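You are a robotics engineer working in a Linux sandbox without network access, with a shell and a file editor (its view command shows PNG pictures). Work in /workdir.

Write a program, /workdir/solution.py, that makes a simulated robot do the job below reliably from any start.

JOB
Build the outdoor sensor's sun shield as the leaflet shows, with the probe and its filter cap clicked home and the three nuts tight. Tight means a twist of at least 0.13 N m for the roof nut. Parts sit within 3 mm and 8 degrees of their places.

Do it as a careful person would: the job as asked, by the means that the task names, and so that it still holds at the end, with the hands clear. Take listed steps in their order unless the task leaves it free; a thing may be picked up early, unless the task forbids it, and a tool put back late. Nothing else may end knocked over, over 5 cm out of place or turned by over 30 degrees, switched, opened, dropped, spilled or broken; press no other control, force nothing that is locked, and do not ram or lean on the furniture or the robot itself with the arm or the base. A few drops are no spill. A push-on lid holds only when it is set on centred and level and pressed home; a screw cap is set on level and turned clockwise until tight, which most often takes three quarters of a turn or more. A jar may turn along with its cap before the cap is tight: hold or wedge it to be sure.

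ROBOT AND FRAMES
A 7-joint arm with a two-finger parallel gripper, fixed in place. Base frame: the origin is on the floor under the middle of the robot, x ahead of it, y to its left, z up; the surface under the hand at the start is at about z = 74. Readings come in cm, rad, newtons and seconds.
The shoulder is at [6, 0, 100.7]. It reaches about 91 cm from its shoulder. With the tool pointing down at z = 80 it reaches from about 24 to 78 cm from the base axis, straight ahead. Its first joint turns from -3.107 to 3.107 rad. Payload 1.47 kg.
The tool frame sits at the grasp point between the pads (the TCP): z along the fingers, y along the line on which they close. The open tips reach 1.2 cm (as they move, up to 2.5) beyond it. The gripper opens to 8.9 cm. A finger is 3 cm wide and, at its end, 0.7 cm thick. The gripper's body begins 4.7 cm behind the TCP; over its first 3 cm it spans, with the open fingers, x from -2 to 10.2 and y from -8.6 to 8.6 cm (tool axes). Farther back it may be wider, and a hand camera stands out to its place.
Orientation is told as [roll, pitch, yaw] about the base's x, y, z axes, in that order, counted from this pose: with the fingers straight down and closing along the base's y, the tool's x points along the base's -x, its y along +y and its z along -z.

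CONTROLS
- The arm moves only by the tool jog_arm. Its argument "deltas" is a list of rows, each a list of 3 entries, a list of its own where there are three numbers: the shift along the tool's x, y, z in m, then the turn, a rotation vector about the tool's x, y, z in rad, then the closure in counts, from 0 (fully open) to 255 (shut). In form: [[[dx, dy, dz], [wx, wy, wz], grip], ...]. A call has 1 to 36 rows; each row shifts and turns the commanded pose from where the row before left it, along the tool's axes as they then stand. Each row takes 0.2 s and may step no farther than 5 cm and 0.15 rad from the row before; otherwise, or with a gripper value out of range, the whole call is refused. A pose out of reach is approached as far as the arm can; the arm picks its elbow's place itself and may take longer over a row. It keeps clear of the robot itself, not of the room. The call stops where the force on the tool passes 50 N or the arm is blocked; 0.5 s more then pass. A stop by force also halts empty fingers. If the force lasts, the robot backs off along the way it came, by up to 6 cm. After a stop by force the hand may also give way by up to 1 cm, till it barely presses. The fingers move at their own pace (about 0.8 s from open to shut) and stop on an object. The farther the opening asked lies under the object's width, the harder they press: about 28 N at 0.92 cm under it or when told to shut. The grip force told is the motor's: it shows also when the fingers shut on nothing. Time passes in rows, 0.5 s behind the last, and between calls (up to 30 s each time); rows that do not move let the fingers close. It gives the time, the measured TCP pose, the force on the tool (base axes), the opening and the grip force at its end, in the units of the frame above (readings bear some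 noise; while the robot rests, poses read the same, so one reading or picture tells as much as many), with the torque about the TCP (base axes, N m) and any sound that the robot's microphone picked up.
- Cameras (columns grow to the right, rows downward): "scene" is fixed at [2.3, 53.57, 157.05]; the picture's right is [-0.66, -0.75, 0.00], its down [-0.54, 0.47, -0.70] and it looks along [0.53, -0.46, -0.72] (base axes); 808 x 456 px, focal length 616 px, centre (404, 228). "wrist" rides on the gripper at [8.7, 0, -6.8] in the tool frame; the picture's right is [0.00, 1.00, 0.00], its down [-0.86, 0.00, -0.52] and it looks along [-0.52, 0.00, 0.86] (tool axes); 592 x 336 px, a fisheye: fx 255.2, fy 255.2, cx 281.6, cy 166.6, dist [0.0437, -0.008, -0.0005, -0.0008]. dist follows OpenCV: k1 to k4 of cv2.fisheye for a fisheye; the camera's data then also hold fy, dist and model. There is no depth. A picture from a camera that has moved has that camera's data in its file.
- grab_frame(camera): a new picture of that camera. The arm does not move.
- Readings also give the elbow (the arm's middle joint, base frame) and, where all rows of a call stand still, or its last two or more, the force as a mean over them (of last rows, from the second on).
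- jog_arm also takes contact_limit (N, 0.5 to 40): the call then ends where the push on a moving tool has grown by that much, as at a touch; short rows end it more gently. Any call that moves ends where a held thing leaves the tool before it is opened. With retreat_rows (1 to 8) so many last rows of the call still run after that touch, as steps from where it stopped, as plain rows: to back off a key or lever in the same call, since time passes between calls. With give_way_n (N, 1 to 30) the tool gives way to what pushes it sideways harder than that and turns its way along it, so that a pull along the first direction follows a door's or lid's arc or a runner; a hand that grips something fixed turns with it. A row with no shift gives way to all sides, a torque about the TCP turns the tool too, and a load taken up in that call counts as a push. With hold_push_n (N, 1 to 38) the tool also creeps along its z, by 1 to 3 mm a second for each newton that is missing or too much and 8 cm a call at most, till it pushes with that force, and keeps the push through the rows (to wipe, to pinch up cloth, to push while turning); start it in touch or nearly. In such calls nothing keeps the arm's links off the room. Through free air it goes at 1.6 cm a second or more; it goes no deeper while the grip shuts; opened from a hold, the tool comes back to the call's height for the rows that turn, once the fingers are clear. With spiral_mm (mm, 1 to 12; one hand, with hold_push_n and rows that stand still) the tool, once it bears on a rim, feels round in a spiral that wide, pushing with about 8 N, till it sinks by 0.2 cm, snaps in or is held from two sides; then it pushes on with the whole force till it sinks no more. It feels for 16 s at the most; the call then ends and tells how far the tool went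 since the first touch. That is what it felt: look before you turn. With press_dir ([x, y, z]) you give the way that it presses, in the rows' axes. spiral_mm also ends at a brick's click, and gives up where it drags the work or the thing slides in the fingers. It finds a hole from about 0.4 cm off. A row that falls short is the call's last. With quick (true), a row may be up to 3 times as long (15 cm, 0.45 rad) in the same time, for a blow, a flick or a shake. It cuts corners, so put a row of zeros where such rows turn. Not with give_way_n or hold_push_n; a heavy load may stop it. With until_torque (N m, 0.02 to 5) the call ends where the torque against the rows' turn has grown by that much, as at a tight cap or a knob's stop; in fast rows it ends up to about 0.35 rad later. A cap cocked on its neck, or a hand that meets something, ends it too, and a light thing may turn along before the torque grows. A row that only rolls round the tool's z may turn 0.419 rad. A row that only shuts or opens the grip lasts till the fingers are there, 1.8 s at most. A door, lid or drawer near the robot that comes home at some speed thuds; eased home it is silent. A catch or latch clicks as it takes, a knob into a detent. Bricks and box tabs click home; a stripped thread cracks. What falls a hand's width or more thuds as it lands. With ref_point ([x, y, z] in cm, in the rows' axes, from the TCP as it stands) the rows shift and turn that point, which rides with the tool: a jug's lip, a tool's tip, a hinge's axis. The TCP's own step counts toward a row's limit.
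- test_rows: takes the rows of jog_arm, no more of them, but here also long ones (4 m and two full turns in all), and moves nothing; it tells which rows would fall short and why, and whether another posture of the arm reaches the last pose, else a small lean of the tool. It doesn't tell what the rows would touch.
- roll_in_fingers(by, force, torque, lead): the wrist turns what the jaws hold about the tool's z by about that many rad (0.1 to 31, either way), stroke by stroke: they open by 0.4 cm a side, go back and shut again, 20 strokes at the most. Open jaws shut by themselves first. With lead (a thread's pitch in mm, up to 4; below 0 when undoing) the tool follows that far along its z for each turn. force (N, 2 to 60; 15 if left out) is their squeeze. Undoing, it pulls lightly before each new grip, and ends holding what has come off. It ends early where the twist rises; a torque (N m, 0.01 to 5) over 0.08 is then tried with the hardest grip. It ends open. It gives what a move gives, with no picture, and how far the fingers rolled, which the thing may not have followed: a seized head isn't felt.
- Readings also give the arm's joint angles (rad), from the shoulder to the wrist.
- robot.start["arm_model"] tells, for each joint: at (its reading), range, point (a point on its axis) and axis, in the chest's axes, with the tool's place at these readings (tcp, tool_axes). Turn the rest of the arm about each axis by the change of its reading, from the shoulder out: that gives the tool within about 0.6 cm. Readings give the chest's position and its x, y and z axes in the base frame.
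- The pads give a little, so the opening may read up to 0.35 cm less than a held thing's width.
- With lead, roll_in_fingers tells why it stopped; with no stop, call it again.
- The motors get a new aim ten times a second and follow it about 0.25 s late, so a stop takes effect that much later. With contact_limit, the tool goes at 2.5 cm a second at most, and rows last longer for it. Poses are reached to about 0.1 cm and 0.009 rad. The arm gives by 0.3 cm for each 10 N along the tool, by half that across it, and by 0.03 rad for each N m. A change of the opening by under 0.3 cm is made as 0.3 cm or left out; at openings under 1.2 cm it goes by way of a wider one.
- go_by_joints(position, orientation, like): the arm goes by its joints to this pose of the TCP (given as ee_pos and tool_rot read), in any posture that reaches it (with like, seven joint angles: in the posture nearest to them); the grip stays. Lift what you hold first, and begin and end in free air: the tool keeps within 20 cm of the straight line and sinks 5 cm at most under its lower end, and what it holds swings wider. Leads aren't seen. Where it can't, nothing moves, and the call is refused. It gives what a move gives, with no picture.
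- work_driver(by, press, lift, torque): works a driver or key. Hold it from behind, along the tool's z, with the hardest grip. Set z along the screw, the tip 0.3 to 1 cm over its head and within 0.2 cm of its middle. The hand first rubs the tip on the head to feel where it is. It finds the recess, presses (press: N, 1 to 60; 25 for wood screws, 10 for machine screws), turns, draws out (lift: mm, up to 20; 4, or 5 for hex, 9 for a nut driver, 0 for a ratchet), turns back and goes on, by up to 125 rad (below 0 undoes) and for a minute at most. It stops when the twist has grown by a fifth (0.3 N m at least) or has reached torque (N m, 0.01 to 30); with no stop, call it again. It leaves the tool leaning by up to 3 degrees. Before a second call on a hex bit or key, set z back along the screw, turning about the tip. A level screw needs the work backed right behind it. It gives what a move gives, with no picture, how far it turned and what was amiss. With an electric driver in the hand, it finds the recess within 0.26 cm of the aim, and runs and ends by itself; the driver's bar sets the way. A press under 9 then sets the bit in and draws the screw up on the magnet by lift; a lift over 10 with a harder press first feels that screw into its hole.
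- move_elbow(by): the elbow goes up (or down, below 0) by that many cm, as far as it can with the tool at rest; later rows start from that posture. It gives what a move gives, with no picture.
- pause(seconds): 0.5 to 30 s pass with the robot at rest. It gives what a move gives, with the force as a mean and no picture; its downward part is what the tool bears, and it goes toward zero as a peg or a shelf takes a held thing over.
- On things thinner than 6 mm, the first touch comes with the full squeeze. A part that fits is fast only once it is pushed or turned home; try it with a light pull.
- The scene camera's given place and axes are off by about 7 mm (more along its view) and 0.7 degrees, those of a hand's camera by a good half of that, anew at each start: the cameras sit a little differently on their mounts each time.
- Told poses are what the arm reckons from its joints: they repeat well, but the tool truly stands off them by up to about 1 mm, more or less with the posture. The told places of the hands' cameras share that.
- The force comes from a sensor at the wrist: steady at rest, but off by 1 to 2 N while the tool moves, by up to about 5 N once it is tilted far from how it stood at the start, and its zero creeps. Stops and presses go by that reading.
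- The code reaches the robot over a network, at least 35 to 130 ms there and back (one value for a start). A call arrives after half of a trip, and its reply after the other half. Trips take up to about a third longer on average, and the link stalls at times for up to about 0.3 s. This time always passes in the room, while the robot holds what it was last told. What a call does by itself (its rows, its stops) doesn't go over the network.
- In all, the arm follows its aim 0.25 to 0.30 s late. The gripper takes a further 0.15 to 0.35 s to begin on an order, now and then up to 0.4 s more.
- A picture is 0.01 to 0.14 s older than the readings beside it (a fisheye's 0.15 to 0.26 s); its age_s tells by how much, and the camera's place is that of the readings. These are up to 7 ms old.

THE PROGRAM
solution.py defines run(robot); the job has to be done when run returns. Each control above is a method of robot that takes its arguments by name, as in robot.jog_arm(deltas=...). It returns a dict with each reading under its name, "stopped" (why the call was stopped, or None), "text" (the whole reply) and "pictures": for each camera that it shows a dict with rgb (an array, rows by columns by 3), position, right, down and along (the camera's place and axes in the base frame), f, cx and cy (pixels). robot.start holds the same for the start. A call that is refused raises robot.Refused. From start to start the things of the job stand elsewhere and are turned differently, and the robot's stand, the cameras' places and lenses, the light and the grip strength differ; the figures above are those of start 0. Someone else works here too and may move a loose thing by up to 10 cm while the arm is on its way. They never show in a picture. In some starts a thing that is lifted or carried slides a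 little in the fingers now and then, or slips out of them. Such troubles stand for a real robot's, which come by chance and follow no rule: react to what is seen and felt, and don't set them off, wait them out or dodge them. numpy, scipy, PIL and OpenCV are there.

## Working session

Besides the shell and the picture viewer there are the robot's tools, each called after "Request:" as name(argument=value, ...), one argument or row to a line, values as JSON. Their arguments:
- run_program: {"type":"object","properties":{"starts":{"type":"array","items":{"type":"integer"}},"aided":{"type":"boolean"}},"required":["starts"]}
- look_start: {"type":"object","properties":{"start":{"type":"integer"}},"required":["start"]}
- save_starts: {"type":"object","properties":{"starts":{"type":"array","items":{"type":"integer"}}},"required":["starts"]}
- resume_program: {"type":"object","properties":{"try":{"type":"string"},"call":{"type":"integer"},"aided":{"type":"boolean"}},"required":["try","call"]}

Start 0 reads:
time: 0.0
ee_pos: [47.87, -11.37, 110.14]
tool_rot: [0.0, 0.0, 0.001]
ft_force: [0.0, 0.0, 0.0]
moment: [0.0, 0.0, 0.0]
width: 8.89
grip_force: 0.1
joint angles: [-0.969, -0.183, 0.628, 1.812, 0.108, 1.48, 2.782]
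elbow: [7.89, 2.7, 130.32]
chest position: [-0.0, 0.01, 100.7]
chest axes: [[1.0, 0.0004, 0.0], [-0.0004, 1.0, 0.0], [0.0, 0.0, 1.0]]
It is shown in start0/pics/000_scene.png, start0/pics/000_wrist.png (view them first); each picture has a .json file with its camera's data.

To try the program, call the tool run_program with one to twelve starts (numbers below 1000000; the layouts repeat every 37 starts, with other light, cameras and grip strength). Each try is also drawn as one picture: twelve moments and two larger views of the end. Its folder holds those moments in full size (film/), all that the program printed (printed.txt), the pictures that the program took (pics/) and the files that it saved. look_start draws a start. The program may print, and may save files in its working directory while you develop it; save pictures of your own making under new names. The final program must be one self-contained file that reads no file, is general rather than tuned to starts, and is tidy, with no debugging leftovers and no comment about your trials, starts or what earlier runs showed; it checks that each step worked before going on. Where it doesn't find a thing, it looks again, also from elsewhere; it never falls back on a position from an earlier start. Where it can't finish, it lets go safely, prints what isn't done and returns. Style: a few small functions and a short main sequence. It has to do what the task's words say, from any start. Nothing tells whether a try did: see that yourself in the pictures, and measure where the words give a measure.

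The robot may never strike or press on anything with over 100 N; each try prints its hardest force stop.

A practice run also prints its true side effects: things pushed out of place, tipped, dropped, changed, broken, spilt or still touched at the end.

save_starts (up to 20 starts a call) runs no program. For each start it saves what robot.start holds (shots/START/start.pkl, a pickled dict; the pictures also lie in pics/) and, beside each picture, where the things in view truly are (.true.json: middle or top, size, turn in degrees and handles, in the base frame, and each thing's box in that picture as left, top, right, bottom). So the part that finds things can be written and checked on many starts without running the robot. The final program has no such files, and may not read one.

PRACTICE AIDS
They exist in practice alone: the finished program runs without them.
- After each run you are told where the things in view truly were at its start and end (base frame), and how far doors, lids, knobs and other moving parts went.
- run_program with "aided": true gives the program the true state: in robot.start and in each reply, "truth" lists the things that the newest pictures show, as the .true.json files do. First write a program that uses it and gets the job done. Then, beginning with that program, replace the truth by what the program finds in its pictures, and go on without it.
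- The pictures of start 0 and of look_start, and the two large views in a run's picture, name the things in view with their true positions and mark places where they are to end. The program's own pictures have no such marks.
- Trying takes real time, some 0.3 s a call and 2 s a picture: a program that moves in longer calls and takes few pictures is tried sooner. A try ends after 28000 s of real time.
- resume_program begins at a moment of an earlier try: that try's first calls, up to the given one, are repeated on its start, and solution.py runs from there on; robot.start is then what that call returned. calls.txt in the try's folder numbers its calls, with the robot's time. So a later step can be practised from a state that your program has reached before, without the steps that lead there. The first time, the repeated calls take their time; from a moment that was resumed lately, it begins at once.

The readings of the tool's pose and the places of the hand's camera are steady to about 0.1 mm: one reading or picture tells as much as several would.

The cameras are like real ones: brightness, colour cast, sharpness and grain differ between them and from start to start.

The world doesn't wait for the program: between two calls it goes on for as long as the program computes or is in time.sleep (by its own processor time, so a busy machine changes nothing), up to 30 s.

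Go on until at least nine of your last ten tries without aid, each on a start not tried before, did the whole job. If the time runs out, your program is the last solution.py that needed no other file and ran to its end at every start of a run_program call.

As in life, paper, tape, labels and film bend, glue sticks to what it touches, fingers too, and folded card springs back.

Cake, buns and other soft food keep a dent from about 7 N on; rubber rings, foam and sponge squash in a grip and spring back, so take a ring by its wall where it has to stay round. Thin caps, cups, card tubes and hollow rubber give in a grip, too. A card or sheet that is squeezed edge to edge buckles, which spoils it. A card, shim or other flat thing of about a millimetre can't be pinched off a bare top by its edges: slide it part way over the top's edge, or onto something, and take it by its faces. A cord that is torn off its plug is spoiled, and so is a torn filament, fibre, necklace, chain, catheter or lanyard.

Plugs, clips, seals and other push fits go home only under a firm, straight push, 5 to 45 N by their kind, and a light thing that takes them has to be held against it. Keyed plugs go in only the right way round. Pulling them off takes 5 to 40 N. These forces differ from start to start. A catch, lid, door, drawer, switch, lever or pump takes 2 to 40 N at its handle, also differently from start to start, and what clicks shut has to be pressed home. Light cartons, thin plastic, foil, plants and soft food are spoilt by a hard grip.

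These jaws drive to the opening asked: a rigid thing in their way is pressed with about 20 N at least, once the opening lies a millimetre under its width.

```bash
cd /workdir; ls -laR . | head -50; cat start0/pics/*.json; nproc; free -g; python3 -V
```

```text
.:
total 16
drwxr-xr-x  4 agent agent 4096 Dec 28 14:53 .
drwxr-xr-x 22 root  root  4096 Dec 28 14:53 ..
drwxr-xr-x  2 agent agent 4096 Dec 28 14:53 pics
drwxr-xr-x  3 agent agent 4096 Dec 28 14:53 start0

./pics:
total 8
drwxr-xr-x 2 agent agent 4096 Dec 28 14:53 .
drwxr-xr-x 4 agent agent 4096 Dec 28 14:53 ..

./start0:
total 12
drwxr-xr-x 3 agent agent 4096 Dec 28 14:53 .
drwxr-xr-x 4 agent agent 4096 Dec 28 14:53 ..
drwxr-xr-x 2 agent agent 4096 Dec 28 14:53 pics

./start0/pics:
total 868
drwxr-xr-x 2 agent agent   4096 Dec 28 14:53 .
drwxr-xr-x 3 agent agent   4096 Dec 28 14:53 ..
-rw-r--r-- 1 agent agent    192 Jan  1  1970 000_scene.json
-rw-r--r-- 1 agent agent 540515 Jan  1  1970 000_scene.png
-rw-r--r-- 1 agent agent    264 Jan  1  1970 000_wrist.json
-rw-r--r-- 1 agent agent 328325 Jan  1  1970 000_wrist.png
{"position": [2.3, 53.57, 157.05], "right": [-0.656, -0.7547, 0.0], "down": [-0.5415, 0.4706, -0.6966], "along": [0.5258, -0.457, -0.7174], "f": 616.1, "cx": 404.0, "cy": 228.0, "age_s": 0.03}{"position": [39.3, -11.35, 116.96], "right": [0.0001, 1.0, -0.0001], "down": [0.8572, -0.0, 0.515], "along": [0.515, -0.0, -0.8572], "f": 255.2, "cx": 281.6, "cy": 166.6, "fy": 255.2, "dist": [0.0437, -0.008, -0.0005, -0.0008], "model": "fisheye", "age_s": 0.217}2
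               total        used        free      shared  buff/cache   available
Mem:               3           0           3           0           0           3
Swap:              0           0           0
Python 3.13.15
```

View /workdir/start0/pics/000_scene.png

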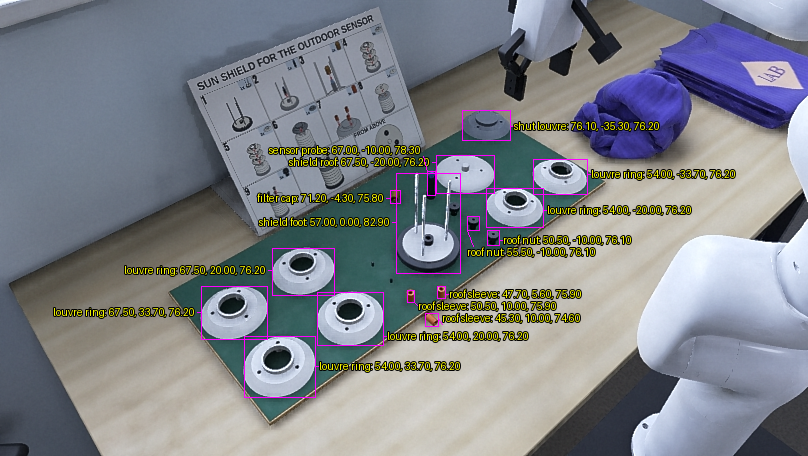

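View /workdir/start0/pics/000_wrist.png

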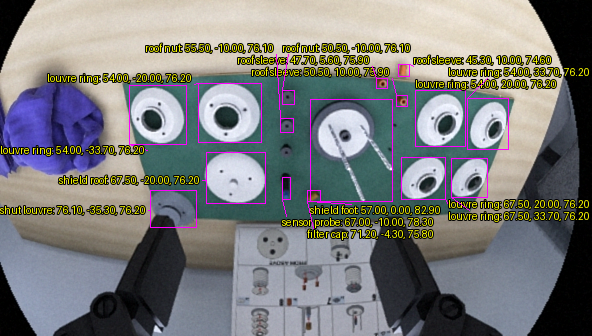

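Request:
save_starts(
  starts=[0,1,2,3,4,5,6,7,8,9,10,11,12,13,14,15,16,17,18,19],
)

```text
shots/0: start.pkl, pics/000_scene.true.json, pics/000_wrist.true.json
shots/1: start.pkl, pics/000_scene.true.json, pics/000_wrist.true.json
shots/2: start.pkl, pics/000_scene.true.json, pics/000_wrist.true.json
shots/3: start.pkl, pics/000_scene.true.json, pics/000_wrist.true.json
shots/4: start.pkl, pics/000_scene.true.json, pics/000_wrist.true.json
shots/5: start.pkl, pics/000_scene.true.json, pics/000_wrist.true.json
shots/6: start.pkl, pics/000_scene.true.json, pics/000_wrist.true.json
shots/7: start.pkl, pics/000_scene.true.json, pics/000_wrist.true.json
shots/8: start.pkl, pics/000_scene.true.json, pics/000_wrist.true.json
shots/9: start.pkl, pics/000_scene.true.json, pics/000_wrist.true.json
shots/10: start.pkl, pics/000_scene.true.json, pics/000_wrist.true.json
shots/11: start.pkl, pics/000_scene.true.json, pics/000_wrist.true.json
shots/12: start.pkl, pics/000_scene.true.json, pics/000_wrist.true.json
shots/13: start.pkl, pics/000_scene.true.json, pics/000_wrist.true.json
shots/14: start.pkl, pics/000_scene.true.json, pics/000_wrist.true.json
shots/15: start.pkl, pics/000_scene.true.json, pics/000_wrist.true.json
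shots/16: start.pkl, pics/000_scene.true.json, pics/000_wrist.true.json
shots/17: start.pkl, pics/000_scene.true.json, pics/000_wrist.true.json
shots/18: start.pkl, pics/000_scene.true.json, pics/000_wrist.true.json
shots/19: start.pkl, pics/000_scene.true.json, pics/000_wrist.true.json
```

```bash
cd /workdir; ls -R shots | head -30; ls pics | head; pip list 2>/dev/null
```

```text
shots:
0
1
10
11
12
13
14
15
16
17
18
19
2
3
4
5
6
7
8
9

shots/0:
pics
start.pkl

shots/0/pics:
000_scene.json
000_scene.png
000_scene.true.json
```

```bash
cd /workdir; cat shots/0/pics/000_scene.true.json; echo; python3 -c "
import pickle
s=pickle.load(open('shots/0/start.pkl','rb'))
for k,v in s.items():
    if k=='pictures':
        for c,p in v.items(): print(c,{kk:(vv if kk!='rgb' else vv.shape) for kk,vv in p.items()})
    else: print(k,v)
import cv2,scipy,numpy;print(cv2.__version__,scipy.__version__,numpy.__version__)
"; python3 -c "import matplotlib" ; python3 -c "import torch"; python3 -c "import sklearn"; which gcc g++
```

```text
{"time_s": 0.0, "things": [{"name": "shield foot", "centre": [57.0, 0.0, 82.9], "size": [11.6, 11.6, 15.8], "yaw": -90.0, "tilt": 0, "foot_top_z": [75.0, 90.8], "box": [396, 173, 460, 273]}, {"name": "louvre ring", "centre": [54.0, 20.0, 76.2], "size": [10.8, 10.8, 2.4], "yaw": -76.0, "tilt": 0, "foot_top_z": [75.0, 77.4], "box": [317, 292, 383, 345]}, {"name": "louvre ring", "centre": [54.0, 33.7, 76.2], "size": [10.8, 10.8, 2.4], "yaw": -122.0, "tilt": 0, "foot_top_z": [75.0, 77.4], "box": [244, 336, 315, 397]}, {"name": "louvre ring", "centre": [67.5, 20.0, 76.2], "size": [10.8, 10.8, 2.4], "yaw": -49.0, "tilt": 0, "foot_top_z": [75.0, 77.4], "box": [272, 248, 334, 295]}, {"name": "louvre ring", "centre": [54.0, -20.0, 76.2], "size": [10.8, 10.8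, 2.4], "yaw": -99.0, "tilt": 0, "foot_top_z": [75.0, 77.4], "box": [486, 188, 543, 227]}, {"name": "louvre ring", "centre": [54.0, -33.7, 76.2], "size": [10.8, 10.8, 2.4], "yaw": -63.0, "tilt": 0, "foot_top_z": [75.0, 77.4], "box": [533, 159, 587, 194]}, {"name": "louvre ring", "centre": [67.5, 33.7, 76.2], "size": [10.8, 10.8, 2.4], "yaw": -138.0, "tilt": 0, "foot_top_z": [75.0, 77.4], "box": [201, 286, 267, 339]}, {"name": "shut louvre", "centre": [76.1, -35.3, 76.2], "size": [10.8, 10.8, 2.4], "yaw": 9.0, "tilt": 0, "foot_top_z": [75.0, 77.4], "box": [462, 110, 510, 140]}, {"name": "roof sleeve", "centre": [50.5, 10.0, 75.9], "size": [1.2, 1.2, 1.8], "yaw": -90.0, "tilt": 0, "foot_top_z": [75.0, 76.8], "box": [407, 290, 414, 302]}, {"name": "roof sleeve", "centre": [47.7, 5.6, 75.9], "size": [1.2, 1.2, 1.8], "yaw": 23.0, "tilt": 0, "foot_top_z": [75.0, 76.8], "box": [437, 286, 445, 298]}, {"name": "roof sleeve", "centre": [45.3, 10.0, 74.6], "size": [1.2, 1.2, 1.8], "yaw": 89.0, "tilt": 90, "foot_top_z": [73.8, 75.4], "box": [425, 313, 438, 326]}, {"name": "shield roof", "centre": [67.5, -20.0, 76.2], "size": [12.0, 12.0, 2.4], "yaw": -107.0, "tilt": 0, "foot_top_z": [75.0, 77.4], "box": [436, 155, 494, 193]}, {"name": "sensor probe", "centre": [67.0, -10.0, 78.3], "size": [1.4, 1.4, 6.2], "yaw": -90.0, "tilt": 0, "foot_top_z": [75.2, 81.4], "box": [427, 171, 435, 195]}, {"name": "filter cap", "centre": [71.2, -4.3, 75.8], "size": [1.6, 1.6, 2.2], "yaw": -62.0, "tilt": 90, "foot_top_z": [75.0, 76.6], "box": [390, 190, 400, 203]}, {"name": "roof nut", "centre": [50.5, -10.0, 76.1], "size": [2.1, 2.0, 2.2], "yaw": -90.0, "tilt": 0, "foot_top_z": [75.0, 77.2], "box": [487, 230, 499, 245]}, {"name": "roof nut", "centre": [55.5, -10.0, 76.1], "size": [2.1, 2.0, 2.2], "yaw":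 -90.0, "tilt": 0, "foot_top_z": [75.0, 77.2], "box": [467, 216, 479, 230]}]}
stopped None
text time: 0.0
ee_pos: [47.87, -11.37, 110.14]
tool_rot: [0.0, 0.0, 0.001]
ft_force: [0.0, 0.0, 0.0]
moment: [0.0, 0.0, 0.0]
width: 8.89
grip_force: 0.1
joint angles: [-0.969, -0.183, 0.628, 1.812, 0.108, 1.48, 2.782]
elbow: [7.89, 2.7, 130.32]
chest position: [-0.0, 0.01, 100.7]
chest axes: [[1.0, 0.0004, 0.0], [-0.0004, 1.0, 0.0], [0.0, 0.0, 1.0]]
time 0.0
ee_pos [47.87, -11.37, 110.14]
tool_rot [0.0, 0.0, 0.001]
ft_force [0.0, 0.0, 0.0]
moment [0.0, 0.0, 0.0]
width 8.89
grip_force 0.1
joint angles [-0.969, -0.183, 0.628, 1.812, 0.108, 1.48, 2.782]
elbow [7.89, 2.7, 130.32]
chest position [-0.0, 0.01, 100.7]
chest axes [[1.0, 0.0004, 0.0], [-0.0004, 1.0, 0.0], [0.0, 0.0, 1.0]]
scene {'position': array([  2.3 ,  53.57, 157.05]), 'right': array([-0.656 , -0.7547,  0.    ]), 'down': array([-0.5415,  0.4706, -0.6966]), 'along': array([ 0.5258, -0.457 , -0.7174]), 'f': 616.1, 'cx': 404.0, 'cy': 228.0, 'age_s': 0.03, 'rgb': (456, 808, 3)}
wrist {'position': array([ 39.3 , -11.35, 116.96]), 'right': array([ 1.e-04,  1.e+00, -1.e-04]), 'down': array([ 0.8572, -0.    ,  0.515 ]), 'along': array([ 0.515 , -0.    , -0.8572]), 'f': 255.2, 'cx': 281.6, 'cy': 166.6, 'fy': 255.2, 'dist': array([ 0.0437, -0.008 , -0.0005, -0.0008]), 'model': 'fisheye', 'age_s': 0.217, 'rgb': (336, 592, 3)}
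arm_model {'at': [-0.96883, -0.18396, 0.62832, 1.812, 0.10786, 1.48004, 2.78223], 'range': [[-3.05433, 3.05433], [-2.02458, 2.05949], [-3.05433, 3.05433], [-0.05236, 3.15905], [-3.05433, 3.05433], [-1.65806, 3.10669], [-3.05433, 3.05433]], 'point': [[6.0, 0.0, 0.0], [6.0, 0.0, 0.0], [2.96, 4.42, 28.81], [7.87, 2.72, 29.58], [40.76, -8.71, 34.13], [40.76, -8.71, 34.13], [47.87, -11.38, 24.43]], 'axis': [[0.0, 0.0, 1.0], [0.8242, 0.5662, 0.0], [-0.1036, 0.1508, 0.9831], [0.3397, 0.9344, -0.1075], [0.9325, -0.3495, -0.0911], [0.3509, 0.9364, -0.0004], [-0.0006, -0.0002, -1.0]], 'slides': [False, False, False, False, False, False, False], 'tcp': [47.86, -11.38, 9.45], 'tool_axes': [[-1.0, -0.0008, 0.0006], [-0.0008, 1.0, -0.0002], [-0.0006, -0.0002, -1.0]]}
4.12.0 1.16.1 2.3.5Traceback (most recent call last):
  File "<string>", line 1, in <module>
    import matplotlib
ModuleNotFoundError: No module named 'matplotlib'
Traceback (most recent call last):
  File "<string>", line 1, in <module>
    import torch
ModuleNotFoundError: No module named 'torch'
Traceback (most recent call last):
  File "<string>", line 1, in <module>
    import sklearn
ModuleNotFoundError: No module named 'sklearn'
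which: no gcc in (/usr/local/sbin:/usr/local/bin:/usr/sbin:/usr/bin:/sbin:/bin)
which: no g++ in (/usr/local/sbin:/usr/local/bin:/usr/sbin:/usr/bin:/sbin:/bin)
```

```bash
cd /workdir; mkdir -p v; python3 -c "
import cv2,numpy as np
im=cv2.imread('shots/0/pics/000_scene.png')
cv2.imwrite('v/a.png',cv2.resize(im[0:240,170:450],None,fx=5,fy=5,interpolation=cv2.INTER_CUBIC))
ims=[cv2.imread(f'shots/{i}/pics/000_scene.png') for i in range(1,7)]
cv2.imwrite('v/b.png',np.vstack([np.hstack(ims[i:i+2]) for i in (0,2,4)]))
"
```

```text
(no output)
```

View /workdir/v/a.png

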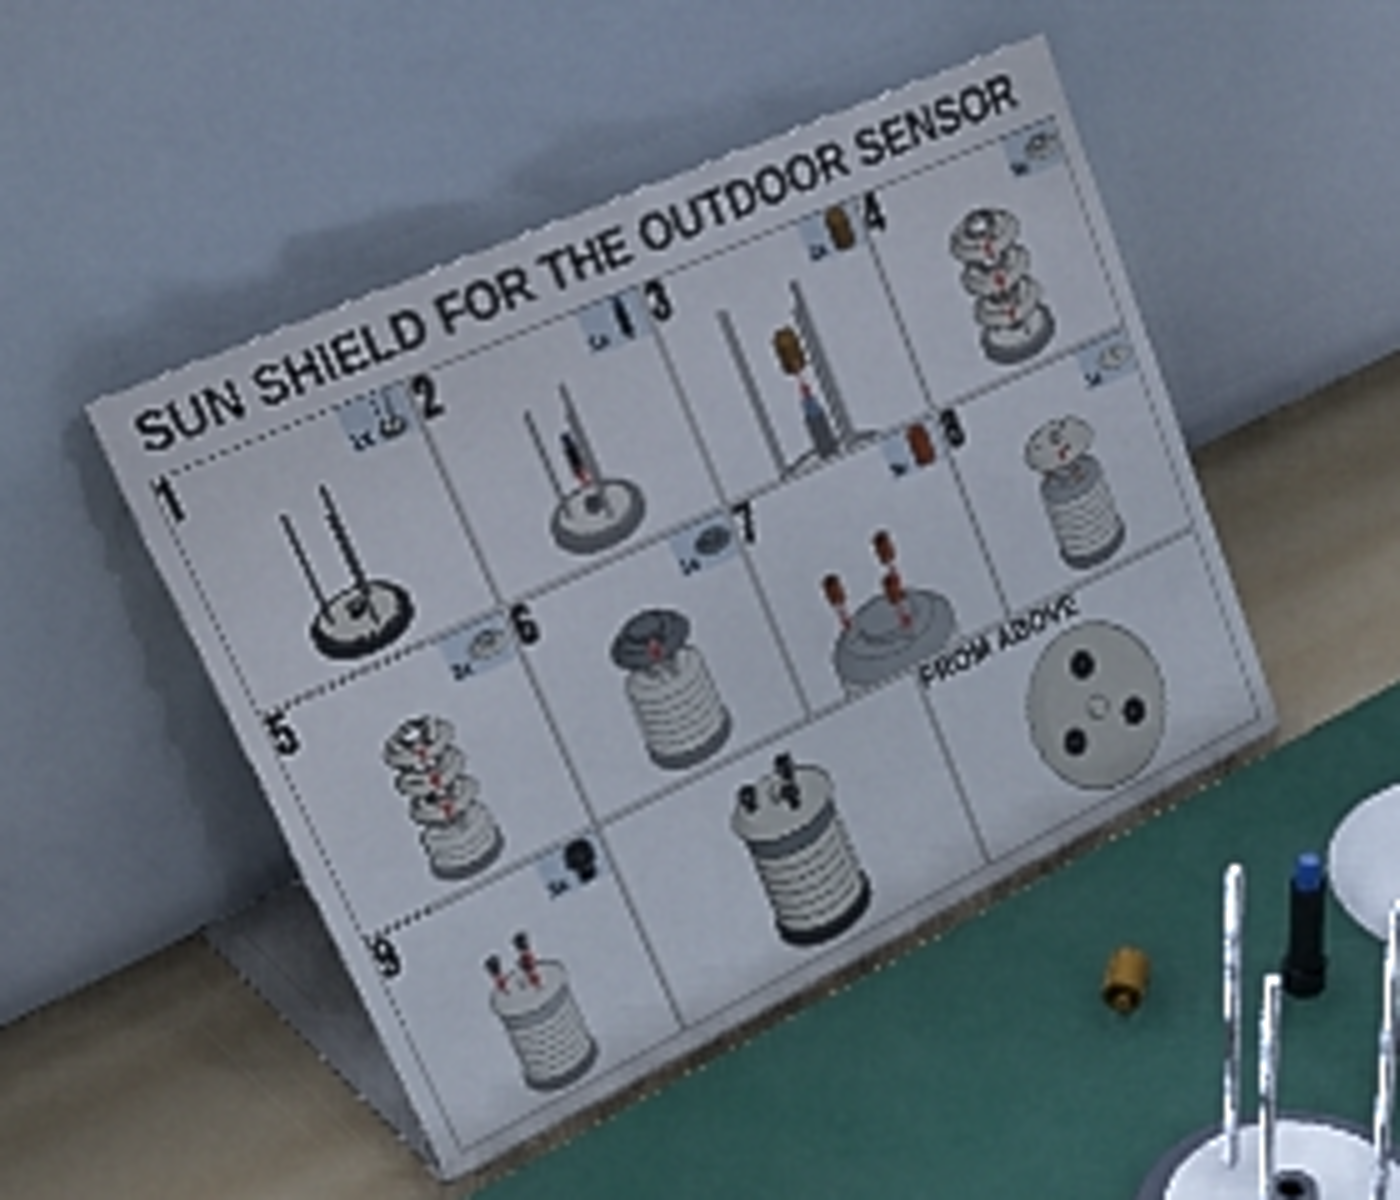

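View /workdir/v/b.png

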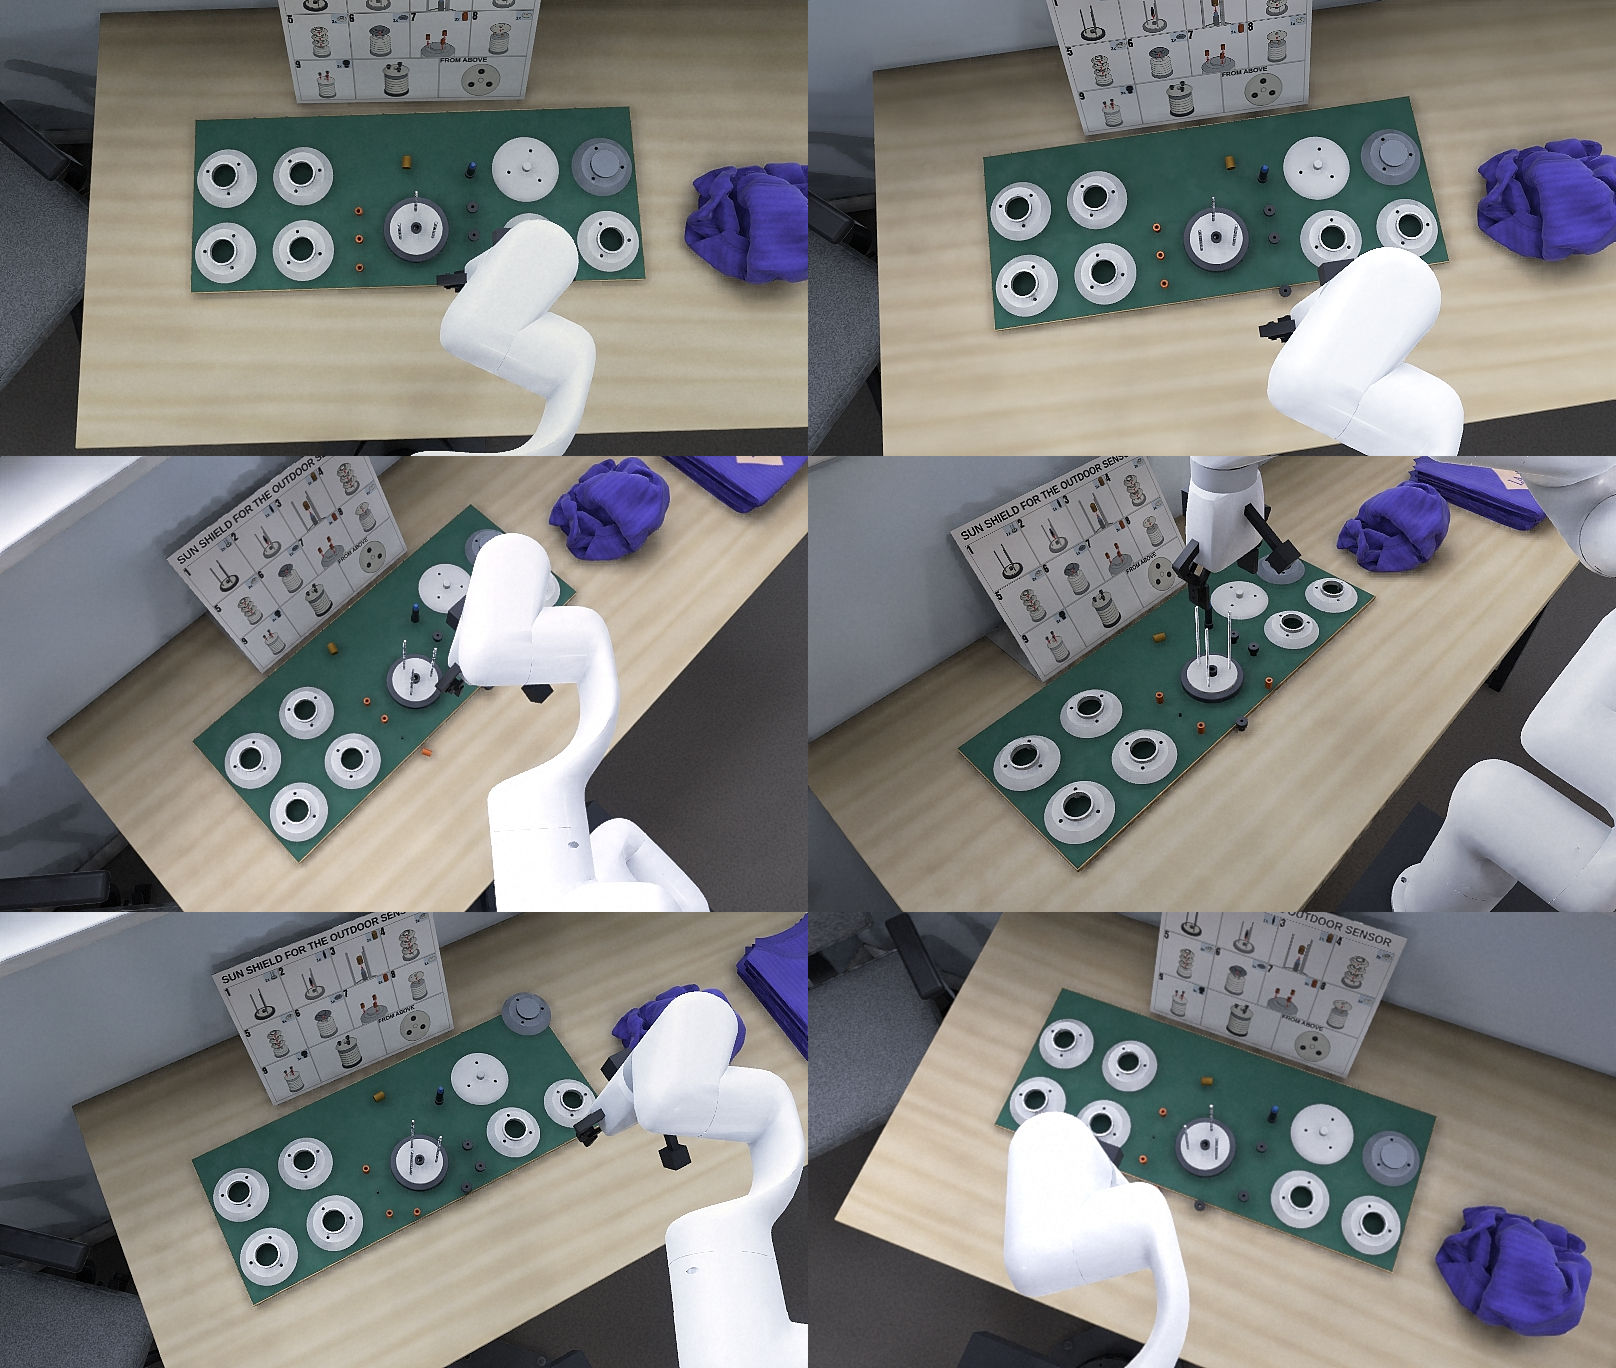

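Request:
save_starts(
  starts=[20,21,22,23,24,25,26,27,28,29,30,31,32,33,34,35,36],
)

```text
shots/20: start.pkl, pics/000_scene.true.json, pics/000_wrist.true.json
shots/21: start.pkl, pics/000_scene.true.json, pics/000_wrist.true.json
shots/22: start.pkl, pics/000_scene.true.json, pics/000_wrist.true.json
shots/23: start.pkl, pics/000_scene.true.json, pics/000_wrist.true.json
shots/24: start.pkl, pics/000_scene.true.json, pics/000_wrist.true.json
shots/25: start.pkl, pics/000_scene.true.json, pics/000_wrist.true.json
shots/26: start.pkl, pics/000_scene.true.json, pics/000_wrist.true.json
shots/27: start.pkl, pics/000_scene.true.json, pics/000_wrist.true.json
shots/28: start.pkl, pics/000_scene.true.json, pics/000_wrist.true.json
shots/29: start.pkl, pics/000_scene.true.json, pics/000_wrist.true.json
shots/30: start.pkl, pics/000_scene.true.json, pics/000_wrist.true.json
shots/31: start.pkl, pics/000_scene.true.json, pics/000_wrist.true.json
shots/32: start.pkl, pics/000_scene.true.json, pics/000_wrist.true.json
shots/33: start.pkl, pics/000_scene.true.json, pics/000_wrist.true.json
shots/34: start.pkl, pics/000_scene.true.json, pics/000_wrist.true.json
shots/35: start.pkl, pics/000_scene.true.json, pics/000_wrist.true.json
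shots/36: start.pkl, pics/000_scene.true.json, pics/000_wrist.true.json
```

```bash
cd /workdir; cat > tr.py <<'E'
import json,pickle
def truth(i):
    out=[]
    for c in('scene','wrist'):
        for t in json.load(open(f'shots/{i}/pics/000_{c}.true.json'))['things']:
            if not any(o['name']==t['name'] and o['centre']==t['centre'] for o in out): out.append(t)
    return out
if __name__=='__main__':
  for i in range(37):
    s=pickle.load(open(f'shots/{i}/start.pkl','rb'))
    print('##',i,s['ee_pos'],s['tool_rot'])
    d={}
    for t in truth(i):
        d.setdefault(t['name'],[]).append('(%g,%g,%g y%g%s)'%(*t['centre'],t['yaw'],' T%g'%t['tilt'] if t['tilt'] else ''))
    for k in sorted(d): print('   ',k,' '.join(d[k]))
E
python3 tr.py | head -150
```

```text
## 0 [47.87, -11.37, 110.14] [0.0, 0.0, 0.001]
    filter cap (71.2,-4.3,75.8 y-62 T90)
    louvre ring (54,20,76.2 y-76) (54,33.7,76.2 y-122) (67.5,20,76.2 y-49) (54,-20,76.2 y-99) (54,-33.7,76.2 y-63) (67.5,33.7,76.2 y-138)
    roof nut (50.5,-10,76.1 y-90) (55.5,-10,76.1 y-90)
    roof sleeve (50.5,10,75.9 y-90) (47.7,5.6,75.9 y23) (45.3,10,74.6 y89 T90)
    sensor probe (67,-10,78.3 y-90)
    shield foot (57,0,82.9 y-90)
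    shield roof (67.5,-20,76.2 y-107)
    shut louvre (76.1,-35.3,76.2 y9)
## 1 [43.93, -14.47, 99.94] [0.0, 0.0, 0.0]
    filter cap (68,-2.8,75.8 y-5 T90)
    louvre ring (52.6,15.9,76.2 y-76) (52.6,29.6,76.2 y-122) (66.1,15.9,76.2 y-49) (52.7,-24.1,76.2 y-99) (52.7,-37.8,76.2 y-63) (66.1,29.6,76.2 y-138)
    roof nut (49.2,-14.1,76.1 y-90) (54.2,-14.1,76.1 y-90)
    roof sleeve (49.1,5.9,75.9 y-90) (54.1,5.9,75.9 y-90) (59.1,5.9,75.9 y-90)
    sensor probe (65.7,-14.1,78.3 y-90)
    shield foot (55.7,-4.1,82.9 y-90)
    shield roof (66.2,-24.1,76.2 y-107)
    shut louvre (66.2,-37.8,76.2 y-70)
## 2 [37.69, -20.19, 109.35] [-0.002, -0.002, 0.0]
    filter cap (70.6,-14.6,75.8 y2 T90)
    louvre ring (54,10,76.2 y-76) (54,23.7,76.2 y-122) (67.5,10,76.2 y-49) (54,-30,76.2 y-99) (54,-43.7,76.2 y-63) (67.5,23.7,76.2 y-138)
    roof nut (46.2,-20.4,75.1 y177) (55.5,-20,76.1 y-90)
    roof sleeve (50.5,0,75.9 y-90) (55.5,0,75.9 y-90) (60.5,0,75.9 y-90)
    sensor probe (67,-20,78.3 y-90)
    shield foot (57,-10,82.9 y-90)
    shield roof (67.5,-30,76.2 y-107)
    shut louvre (67.5,-43.7,76.2 y-70)
## 3 [46.01, -5.25, 105.37] [0.0, 0.0, 0.002]
    filter cap (73.8,2.3,75.8 y164 T90)
    louvre ring (54,15,76.2 y-76) (54,28.7,76.2 y-122) (67.5,15,76.2 y-49) (54,-25,76.2 y-99) (54,-38.7,76.2 y-63) (67.5,28.7,76.2 y-138)
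    roof nut (46.1,-15.1,75.1 y-114) (55.5,-15,76.1 y-90)
    roof sleeve (45.2,3.5,74.6 y115 T90) (55.5,5,75.9 y-90) (60.5,5,75.9 y-90)
    sensor probe (67,-15,78.3 y-90)
    shield foot (57,-5,82.9 y-90)
    shield roof (67.5,-25,76.2 y-107)
    shut louvre (67.5,-38.7,76.2 y-70)
## 4 [49.07, -4.18, 106.18] [-0.002, -0.002, -0.002]
    filter cap (71.6,-10.6,75.8 y71 T90)
    louvre ring (54,10,76.2 y-76) (54,23.7,76.2 y-122) (67.5,10,76.2 y-49) (54,-30,76.2 y-99) (54,-43.7,76.2 y-63) (67.5,23.7,76.2 y-138)
    roof nut (46.2,-5.6,75.1 y-102) (55.5,-20,76.1 y-90)
    roof sleeve (50.5,0,75.9 y-90) (48.2,-15.5,75.9 y67) (60.5,0,75.9 y-90)
    sensor probe (67,-20,78.3 y-90)
    shield foot (57,-10,82.9 y-90)
    shield roof (67.5,-30,76.2 y-107)
    shut louvre (67.5,-43.7,76.2 y-70)
## 5 [44.87, -25.4, 108.04] [0.0, 0.0, 0.0]
    filter cap (77,-2.4,75.8 y-88 T90)
    louvre ring (57.5,16.8,76.2 y-75) (57.4,30.5,76.2 y-121) (71,17,76.2 y-48) (57.9,-23.2,76.2 y-98) (58,-36.9,76.2 y-62) (70.9,30.7,76.2 y-137)
    roof nut (54.3,-13.2,76.1 y-89) (59.3,-13.1,76.1 y-89)
    roof sleeve (54.1,6.8,75.9 y-89) (51.9,2,75.9 y-140) (64.1,6.9,75.9 y-89)
    sensor probe (70.8,-13,78.3 y-89)
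    shield foot (60.7,-3.1,82.9 y-89)
    shield roof (71.4,-23,76.2 y-106)
    shut louvre (80.3,-39.9,76.2 y40)
## 6 [41.85, 0.91, 108.68] [-0.002, 0.0, 0.0]
    filter cap (74.6,-0.5,75.8 y109 T90)
    louvre ring (59,15,76.2 y-76) (59,28.7,76.2 y-122) (72.5,15,76.2 y-49) (59,-25,76.2 y-99) (59,-38.7,76.2 y-63) (72.5,28.7,76.2 y-138)
    roof nut (55.5,-15,76.1 y-90) (51.2,-8,75.1 y77)
    roof sleeve (55.5,5,75.9 y-90) (51.1,0.9,74.9 y79) (65.5,5,75.9 y-90)
    sensor probe (72,-15,78.3 y-90)
    shield foot (62,-5,82.9 y-90)
    shield roof (72.5,-25,76.2 y-107)
    shut louvre (72.5,-38.7,76.2 y-70)
## 7 [41.79, 1.09, 107.96] [0.0, 0.0, 0.002]
    filter cap (81.4,-21.2,75.8 y-9 T90)
    louvre ring (58.1,0.5,76.2 y-76) (58.1,14.2,76.2 y-122) (71.6,0.5,76.2 y-49) (58,-39.5,76.2 y-99) (58,-53.2,76.2 y-63) (71.6,14.2,76.2 y-138)
    roof nut (54.5,-29.5,76.1 y-90) (59.5,-29.5,76.1 y-90)
    roof sleeve (51.4,-13.9,75.9 y13) (59.6,-9.5,75.9 y-90) (64.6,-9.5,75.9 y-90)
    sensor probe (71,-29.5,78.3 y-90)
    shield foot (61,-19.5,82.9 y-90)
    shield roof (71.5,-39.5,76.2 y-107)
    shut louvre (71.5,-53.2,76.2 y-70)
## 8 [37.67, -1.27, 108.89] [0.0, 0.0, -0.002]
    filter cap (71.1,-17.6,75.8 y-13 T90)
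    louvre ring (53.7,8.7,76.2 y-76) (53.6,22.4,76.2 y-122) (67.2,8.7,76.2 y-49) (53.9,-31.3,76.2 y-99) (54,-45,76.2 y-63) (67.1,22.4,76.2 y-138)
    roof nut (50.3,-21.3,76.1 y-90) (55.3,-21.3,76.1 y-90)
    roof sleeve (46,-1.5,74.9 y123) (55.2,-1.3,75.9 y-90) (76.8,15.9,75.9 y158)
    sensor probe (66.8,-21.3,78.3 y-90)
    shield foot (56.8,-11.3,82.9 y-90)
    shield roof (67.4,-31.2,76.2 y-107)
    shut louvre (67.5,-44.9,76.2 y-70)
## 9 [44.12, 13.98, 101.19] [-0.002, 0.0, 0.002]
    filter cap (67,0,76.1 y-90)
    louvre ring (54,10,76.2 y-76) (54,23.7,76.2 y-122) (67.5,10,76.2 y-49) (54,-30,76.2 y-99) (54,-43.7,76.2 y-63) (74.8,25.7,76.2 y83)
    roof nut (46.1,-7.2,75.1 y156) (55.5,-20,76.1 y-90)
    roof sleeve (50.5,0,75.9 y-90) (55.5,0,75.9 y-90) (60.5,0,75.9 y-90)
    sensor probe (67,-20,78.3 y-90)
    shield foot (57,-10,82.9 y-90)
    shield roof (67.5,-30,76.2 y-107)
    shut louvre (67.5,-43.7,76.2 y-70)
## 10 [38.97, -24.8, 106.94] [0.0, 0.0, 0.0]
    filter cap (65,-15.4,75.8 y-93 T90)
    louvre ring (54,10,76.2 y-76) (54,23.7,76.2 y-122) (67.5,10,76.2 y-49) (54,-30,76.2 y-99) (54,-43.7,76.2 y-63) (67.5,23.7,76.2 y-138)
    roof nut (46.1,-18.2,75.1 y-2) (55.5,-20,76.1 y-90)
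    roof sleeve (50.5,0,75.9 y-90) (55.5,0,75.9 y-90) (60.5,0,75.9 y-90)
    sensor probe (67,-20,78.3 y-90)
    shield foot (57,-10,82.9 y-90)
    shield roof (67.5,-30,76.2 y-107)
    shut louvre (67.5,-43.7,76.2 y-70)
## 11 [46.82, -25.71, 101.96] [0.0, 0.0, 0.001]
    filter cap (73.9,-8.5,75.8 y110 T90)
    louvre ring (58.1,10.4,76.2 y-77) (58.3,24.1,76.2 y-123) (71.6,10.2,76.2 y-50) (57.7,-29.6,76.2 y-100) (57.5,-43.3,76.2 y-64) (71.8,23.9,76.2 y-139)
    roof nut (54.3,-19.6,76.1 y-91) (59.3,-19.7,76.1 y-91)
    roof sleeve (54.5,0.4,75.9 y-91) (59.5,0.3,75.9 y-91) (64.5,0.3,75.9 y-91)
    sensor probe (70.8,-19.8,78.3 y-91)
    shield foot (60.9,-9.7,82.9 y-91)
    shield roof (71.2,-29.8,76.2 y-108)
    shut louvre (71,-43.5,76.2 y-71)
## 12 [46.05, 4.5, 101.82] [0.0, 0.0, 0.0]
    filter cap (74.8,-6.7,75.8 y142 T90)
    louvre ring (58,9.7,76.2 y-75) (57.8,23.4,76.2 y-121) (71.5,9.9,76.2 y-48) (58.6,-30.3,76.2 y-98) (58.9,-44,76.2 y-62) (79,26.3,76.2 y-18)
    roof nut (55,-20.3,76.1 y-89) (60,-20.3,76.1 y-89)
    roof sleeve (54.7,-0.3,75.9 y-89) (59.7,-0.3,75.9 y-89) (64.7,-0.2,75.9 y-89)
    sensor probe (71.5,-20.1,78.3 y-89)
    shield foot (61.3,-10.2,82.9 y-89)
    shield roof (72.1,-30.1,76.2 y-106)
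    shut louvre (72.4,-43.8,76.2 y-69)
## 13 [40.8, 28.04, 107.31] [0.0, -0.002, 0.002]
    filter cap (76.6,-9.4,75.8 y78 T90)
    louvre ring (54,10,76.2 y-76) (54,23.7,76.2 y-122) (67.5,10,76.2 y-49) (54,-30,76.2 y-99) (54,-43.7,76.2 y-63) (67.5,23.7,76.2 y-138)
    roof nut (50.5,-20,76.1 y-90) (55.5,-20,76.1 y-90)
    roof sleeve (45.2,-8.7,74.6 y-95 T90) (55.5,0,75.9 y-90) (46.3,-2.6,74.9 y158)
    sensor probe (67,-20,78.3 y-90)
    shield foot (57,-10,82.9 y-90)
    shield roof (67.5,-30,76.2 y-107)
    shut louvre (76.6,-44.6,76.2 y88)
## 14 [41.58, 6.97, 109.51] [0.002, 0.0, 0.0]
    filter cap (76,19.6,75.8 y109 T90)
    louvre ring (54,30,76.2 y-76) (54,43.7,76.2 y-122) (67.5,30,76.2 y-49) (54,-10,76.2 y-99) (54,-23.7,76.2 y-63) (67.5,43.7,76.2 y-138)
    roof nut (50.5,0,76.1 y-90) (46.1,0.9,75.1 y176)
    roof sleeve (50.5,20,75.9 y-90) (46.3,9,74.9 y28) (60.5,20,75.9 y-90)
    sensor probe (67,0,78.3 y-90)
    shield foot (57,10,82.9 y-90)
    shield roof (67.5,-10,76.2 y-107)
    shut louvre (67.5,-23.7,76.2 y-70)
## 15 [39.12, -24.79, 108.87] [0.0, 0.0, 0.0]
    filter cap (76,-14.2,75.8 y-82 T90)
    louvre ring (54,10,76.2 y-76) (54,23.7,76.2 y-122) (67.5,10,76.2 y-49) (54,-30,76.2 y-99) (54,-43.7,76.2 y-63) (75.7,28.2,76.2 y73)
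    roof nut (44.6,-13.8,75 y179 T90) (46.1,-6.6,75.1 y91)
    roof sleeve (46.4,-11.1,74.9 y155) (55.5,0,75.9 y-90) (60.5,0,75.9 y-90)
    sensor probe (67,-20,78.3 y-90)
    shield foot (57,-10,82.9 y-90)
    shield roof (67.5,-30,76.2 y-107)
    shut louvre (67.5,-43.7,76.2 y-70)
## 16 [29.32, -29.0, 109.22] [-0.002, -0.002, 0.0]
    filter cap (41,-75.3,75.8 y10 T90)
    louvre ring (51.5,-31.4,76.2 y-121) (61.2,-21.7,76.2 y-167) (61.1,-41,76.2 y-94) (23.3,-59.7,76.2 y-144) (13.6,-69.4,76.2 y-108) (70.8,-31.3,76.2 y177)
    roof nut (29.5,-45.1,76.1 y-165) (31.4,-53.7,76.1 y-135)
    roof sleeve (32.3,-37.2,74.6 y38 T90) (45.5,-39.5,75.9 y-135) (49.1,-43.1,75.9 y-135)
    sensor probe (39.5,-61.8,78.3 y-135)Exception ignored on flushing sys.stdout:
BrokenPipeError: [Errno 32] Broken pipe
```

```bash
cd /workdir; cat > t2.py <<'E'
from tr import *
import numpy as np
for i in range(37):
    s=pickle.load(open(f'shots/{i}/start.pkl','rb'))
    T=truth(i)
    f=[t for t in T if t['name']=='shield foot'][0]
    a=np.radians(f['yaw']+90); R=np.array([[np.cos(a),np.sin(a)],[-np.sin(a),np.cos(a)]])
    nom={'louvre ring':[(-3,20),(-3,33.7),(10.5,20),(-3,-20),(-3,-33.7),(10.5,33.7)],'roof nut':[(-6.5,-10),(-1.5,-10),(3.5,-10)],'roof sleeve':[(-6.5,10),(-1.5,10),(3.5,10)],'sensor probe':[(10,-10)],'shield roof':[(10.5,-20)],'shut louvre':[(10.5,-33.7)],'filter cap':[(10,10)],'shield foot':[(0,0)]}
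    o=[]
    for t in T:
        p=R@(np.array(t['centre'][:2])-f['centre'][:2])
        if min(np.hypot(*(p-n)) for n in nom[t['name']])>0.5 or t['tilt']:
            o.append('%s(%.1f,%.1f,%.1f r%.0f%s)'%(t['name'].split()[-1] if t['name']!='shut louvre' else 'shut',*p,t['centre'][2],np.hypot(*t['centre'][:2]),' T%d y%d'%(t['tilt'],t['yaw']-f['yaw']-90) if t['tilt'] else ''))
    print(i,f['centre'],f['yaw']+90,'n=%d'%len(T),' '.join(o))
E
python3 t2.py
```

```text
0 [57.0, 0.0, 82.9] 0.0 n=16 shut(19.1,-35.3,76.2 r84) sleeve(-9.3,5.6,75.9 r48) sleeve(-11.7,10.0,74.6 r46 T90 y89) cap(14.2,-4.3,75.8 r71 T90 y-62)
1 [55.7, -4.1, 82.9] 0.0 n=16 cap(12.3,1.3,75.8 r68 T90 y-5)
2 [57.0, -10.0, 82.9] 0.0 n=16 cap(13.6,-4.6,75.8 r72 T90 y2) nut(-10.8,-10.4,75.1 r51)
3 [57.0, -5.0, 82.9] 0.0 n=16 sleeve(-11.8,8.5,74.6 r45 T90 y115) cap(16.8,7.3,75.8 r74 T90 y164) nut(-10.9,-10.1,75.1 r49)
4 [57.0, -10.0, 82.9] 0.0 n=16 sleeve(-8.8,-5.5,75.9 r51) cap(14.6,-0.6,75.8 r72 T90 y71) nut(-10.8,4.4,75.1 r47)
5 [60.7, -3.1, 82.9] 1.0 n=16 shut(19.0,-37.1,76.2 r90) sleeve(-8.7,5.3,75.9 r52) cap(16.3,0.4,75.8 r77 T90 y-89)
6 [62.0, -5.0, 82.9] 0.0 n=16 sleeve(-10.9,5.9,74.9 r51) cap(12.6,4.5,75.8 r75 T90 y109) nut(-10.8,-3.0,75.1 r52)
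7 [61.0, -19.5, 82.9] 0.0 n=16 sleeve(-9.6,5.6,75.9 r53) cap(20.4,-1.7,75.8 r84 T90 y-9)
8 [56.8, -11.3, 82.9] 0.0 n=16 sleeve(-10.8,9.8,74.9 r46) sleeve(20.0,27.2,75.9 r78) cap(14.3,-6.3,75.8 r73 T90 y-13)
9 [57.0, -10.0, 82.9] 0.0 n=16 ring(17.8,35.7,76.2 r79) nut(-10.9,2.8,75.1 r47)
10 [57.0, -10.0, 82.9] 0.0 n=16 cap(8.0,-5.4,75.8 r67 T90 y-93) nut(-10.9,-8.2,75.1 r50)
11 [60.9, -9.7, 82.9] -1.0 n=16 cap(13.0,1.4,75.8 r74 T90 y111)
12 [61.3, -10.2, 82.9] 1.0 n=16 ring(18.3,36.2,76.2 r83) cap(13.6,3.3,75.8 r75 T90 y141)
13 [57.0, -10.0, 82.9] 0.0 n=16 shut(19.6,-34.6,76.2 r89) sleeve(-11.8,1.3,74.6 r46 T90 y-95) sleeve(-10.7,7.4,74.9 r46) cap(19.6,0.6,75.8 r77 T90 y78)
14 [57.0, 10.0, 82.9] 0.0 n=16 sleeve(-10.7,-1.0,74.9 r47) cap(19.0,9.6,75.8 r78 T90 y109) nut(-10.9,-9.1,75.1 r46)
15 [57.0, -10.0, 82.9] 0.0 n=16 ring(18.7,38.2,76.2 r81) sleeve(-10.6,-1.1,74.9 r48) cap(19.0,-4.2,75.8 r77 T90 y-82) nut(-12.4,-3.8,75.0 r47 T90 y179) nut(-10.9,3.4,75.1 r47)
16 [39.5, -47.7, 82.9] -45.0 n=16 sleeve(-12.5,2.3,74.6 r49 T90 y83) cap(20.6,-18.5,75.8 r86 T90 y55) nut(-8.9,-5.2,76.1 r54)
17 [57.0, -15.0, 82.9] 0.0 n=16 shut(17.9,-35.6,76.2 r90) sleeve(-10.9,8.9,74.6 r47 T90 y88) sleeve(-11.0,-3.6,74.9 r50) cap(14.9,-2.6,75.8 r74 T89 y-112) nut(-10.8,3.4,75.1 r48)
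18 [57.0, -10.0, 82.9] 0.0 n=16 sleeve(-9.4,4.8,75.9 r48) cap(14.0,-0.9,75.8 r72 T90 y-95) nut(-10.8,11.0,75.1 r46)
19 [62.0, -15.0, 82.9] 0.0 n=16 cap(9.6,-5.5,75.8 r74 T90 y64) nut(-10.9,-8.9,75.1 r56)
20 [57.0, -5.0, 82.9] 0.0 n=16 sleeve(-11.9,-3.0,74.6 r46 T90 y96) sleeve(-10.6,-9.1,74.9 r48) cap(18.5,-5.9,75.8 r76 T90 y67)
21 [57.0, -15.0, 82.9] 0.0 n=16 sleeve(-11.0,-2.1,74.9 r49) cap(18.4,-5.4,75.8 r78 T90 y51) nut(-8.4,-5.5,76.1 r53)
22 [62.0, -5.0, 82.9] 0.0 n=16 sleeve(-12.3,5.6,74.6 r50 T90 y94) cap(18.9,-1.8,75.8 r81 T90 y-137) nut(-10.8,-8.0,75.1 r53)
23 [57.0, 0.0, 82.9] 0.0 n=16 shut(17.4,-36.1,76.2 r83) cap(16.8,4.3,75.8 r74 T90 y64) nut(-11.0,-9.9,75.1 r47)
24 [57.0, -10.0, 82.9] 0.0 n=16 sleeve(-10.8,-4.9,74.9 r49) cap(20.2,-1.1,75.8 r78 T90 y-63)
25 [57.0, -20.0, 82.9] 0.0 n=16 sleeve(-10.7,8.5,74.9 r48) cap(19.5,7.0,75.8 r78 T90 y25)
26 [57.0, -10.0, 82.9] 0.0 n=16 shut(18.3,-37.3,76.2 r89) sleeve(-9.4,5.4,75.9 r48) sleeve(-12.3,-6.3,74.6 r48 T90 y-82) cap(13.2,-0.4,75.8 r71 T90 y-14) nut(-10.8,-10.1,75.1 r50)
27 [62.0, -15.0, 82.9] 0.0 n=16 ring(19.9,36.3,76.2 r85) cap(12.8,2.6,75.8 r76 T89 y173) nut(-15.0,-5.6,75.1 r51 T180 y17) nut(-10.9,3.9,75.1 r52)
28 [61.4, -6.2, 82.9] -1.0 n=16 shut(18.3,-36.1,76.2 r90) cap(14.6,3.5,75.8 r76 T90 y156) nut(-12.0,10.3,75.0 r50 T90 y71)
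29 [62.0, -5.0, 82.9] 0.0 n=16 ring(17.9,38.4,76.0 r87 T8 y90) sleeve(-10.8,-2.3,74.9 r52) sleeve(-11.7,-6.9,74.9 r52) cap(10.7,5.3,75.8 r73 T90 y130)
30 [62.0, -5.0, 82.9] 0.0 n=16 sleeve(-12.8,9.3,74.6 r49 T90 y-97) cap(17.2,-1.0,75.8 r79 T90 y92)
31 [57.0, -10.0, 82.9] 0.0 n=16 cap(12.3,-5.9,75.8 r71 T90 y-136)
32 [57.0, -10.0, 82.9] 0.0 n=16 shut(17.3,-34.4,76.2 r87) sleeve(-11.0,-0.2,74.9 r47) cap(19.5,1.5,75.8 r77 T90 y88) nut(-9.5,-5.6,76.1 r50)
33 [62.0, -15.0, 82.9] 0.0 n=16 sleeve(-10.8,-0.1,74.9 r53) sleeve(-10.9,4.4,74.9 r52) cap(17.1,6.4,75.8 r80 T90 y32)
34 [56.2, -3.6, 82.9] 0.0 n=16 ring(20.0,35.3,76.2 r83 T1 y9) sleeve(-10.0,4.8,75.9 r46) cap(17.2,-6.0,75.8 r74 T90 y-133)
35 [57.0, -10.0, 82.9] 0.0 n=16 sleeve(-12.6,-5.0,74.6 r47 T90 y-86) cap(17.8,5.7,75.8 r75 T90 y-51)
36 [62.0, -5.0, 82.9] 0.0 n=16 sleeve(-10.9,-0.8,74.9 r51) cap(15.7,-10.3,75.8 r79 T90 y-95)
```

Request:
look_start(
  start=9,
)

```text
time: 0.0
ee_pos: [44.12, 13.98, 101.19]
tool_rot: [-0.002, 0.0, 0.002]
ft_force: [0.0, 0.0, 0.0]
moment: [0.0, 0.0, 0.0]
width: 8.87
grip_force: 0.0
joint angles: [1.548, -0.504, -1.0, 2.14, -0.435, 1.318, -2.417]
elbow: [10.11, -11.78, 127.68]
chest position: [-0.0, 0.0, 100.7]
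chest axes: [[1.0, 0.0004, 0.0], [-0.0004, 1.0, 0.0], [0.0, 0.0, 1.0]]
pictures: runs/003_start9/pics/000_scene.png, runs/003_start9/pics/000_wrist.png
```

```bash
cd /workdir; python3 -c "
import cv2,numpy as np
ims=[cv2.imread(f'shots/{i}/pics/000_wrist.png') for i in (1,4,9,15,16,27)]
cv2.imwrite('v/b.png',cv2.resize(np.vstack([np.hstack(ims[i:i+2]) for i in (0,2,4)]),None,fx=1.5,fy=1.5,interpolation=cv2.INTER_CUBIC))
"
```

```text
(no output)
```

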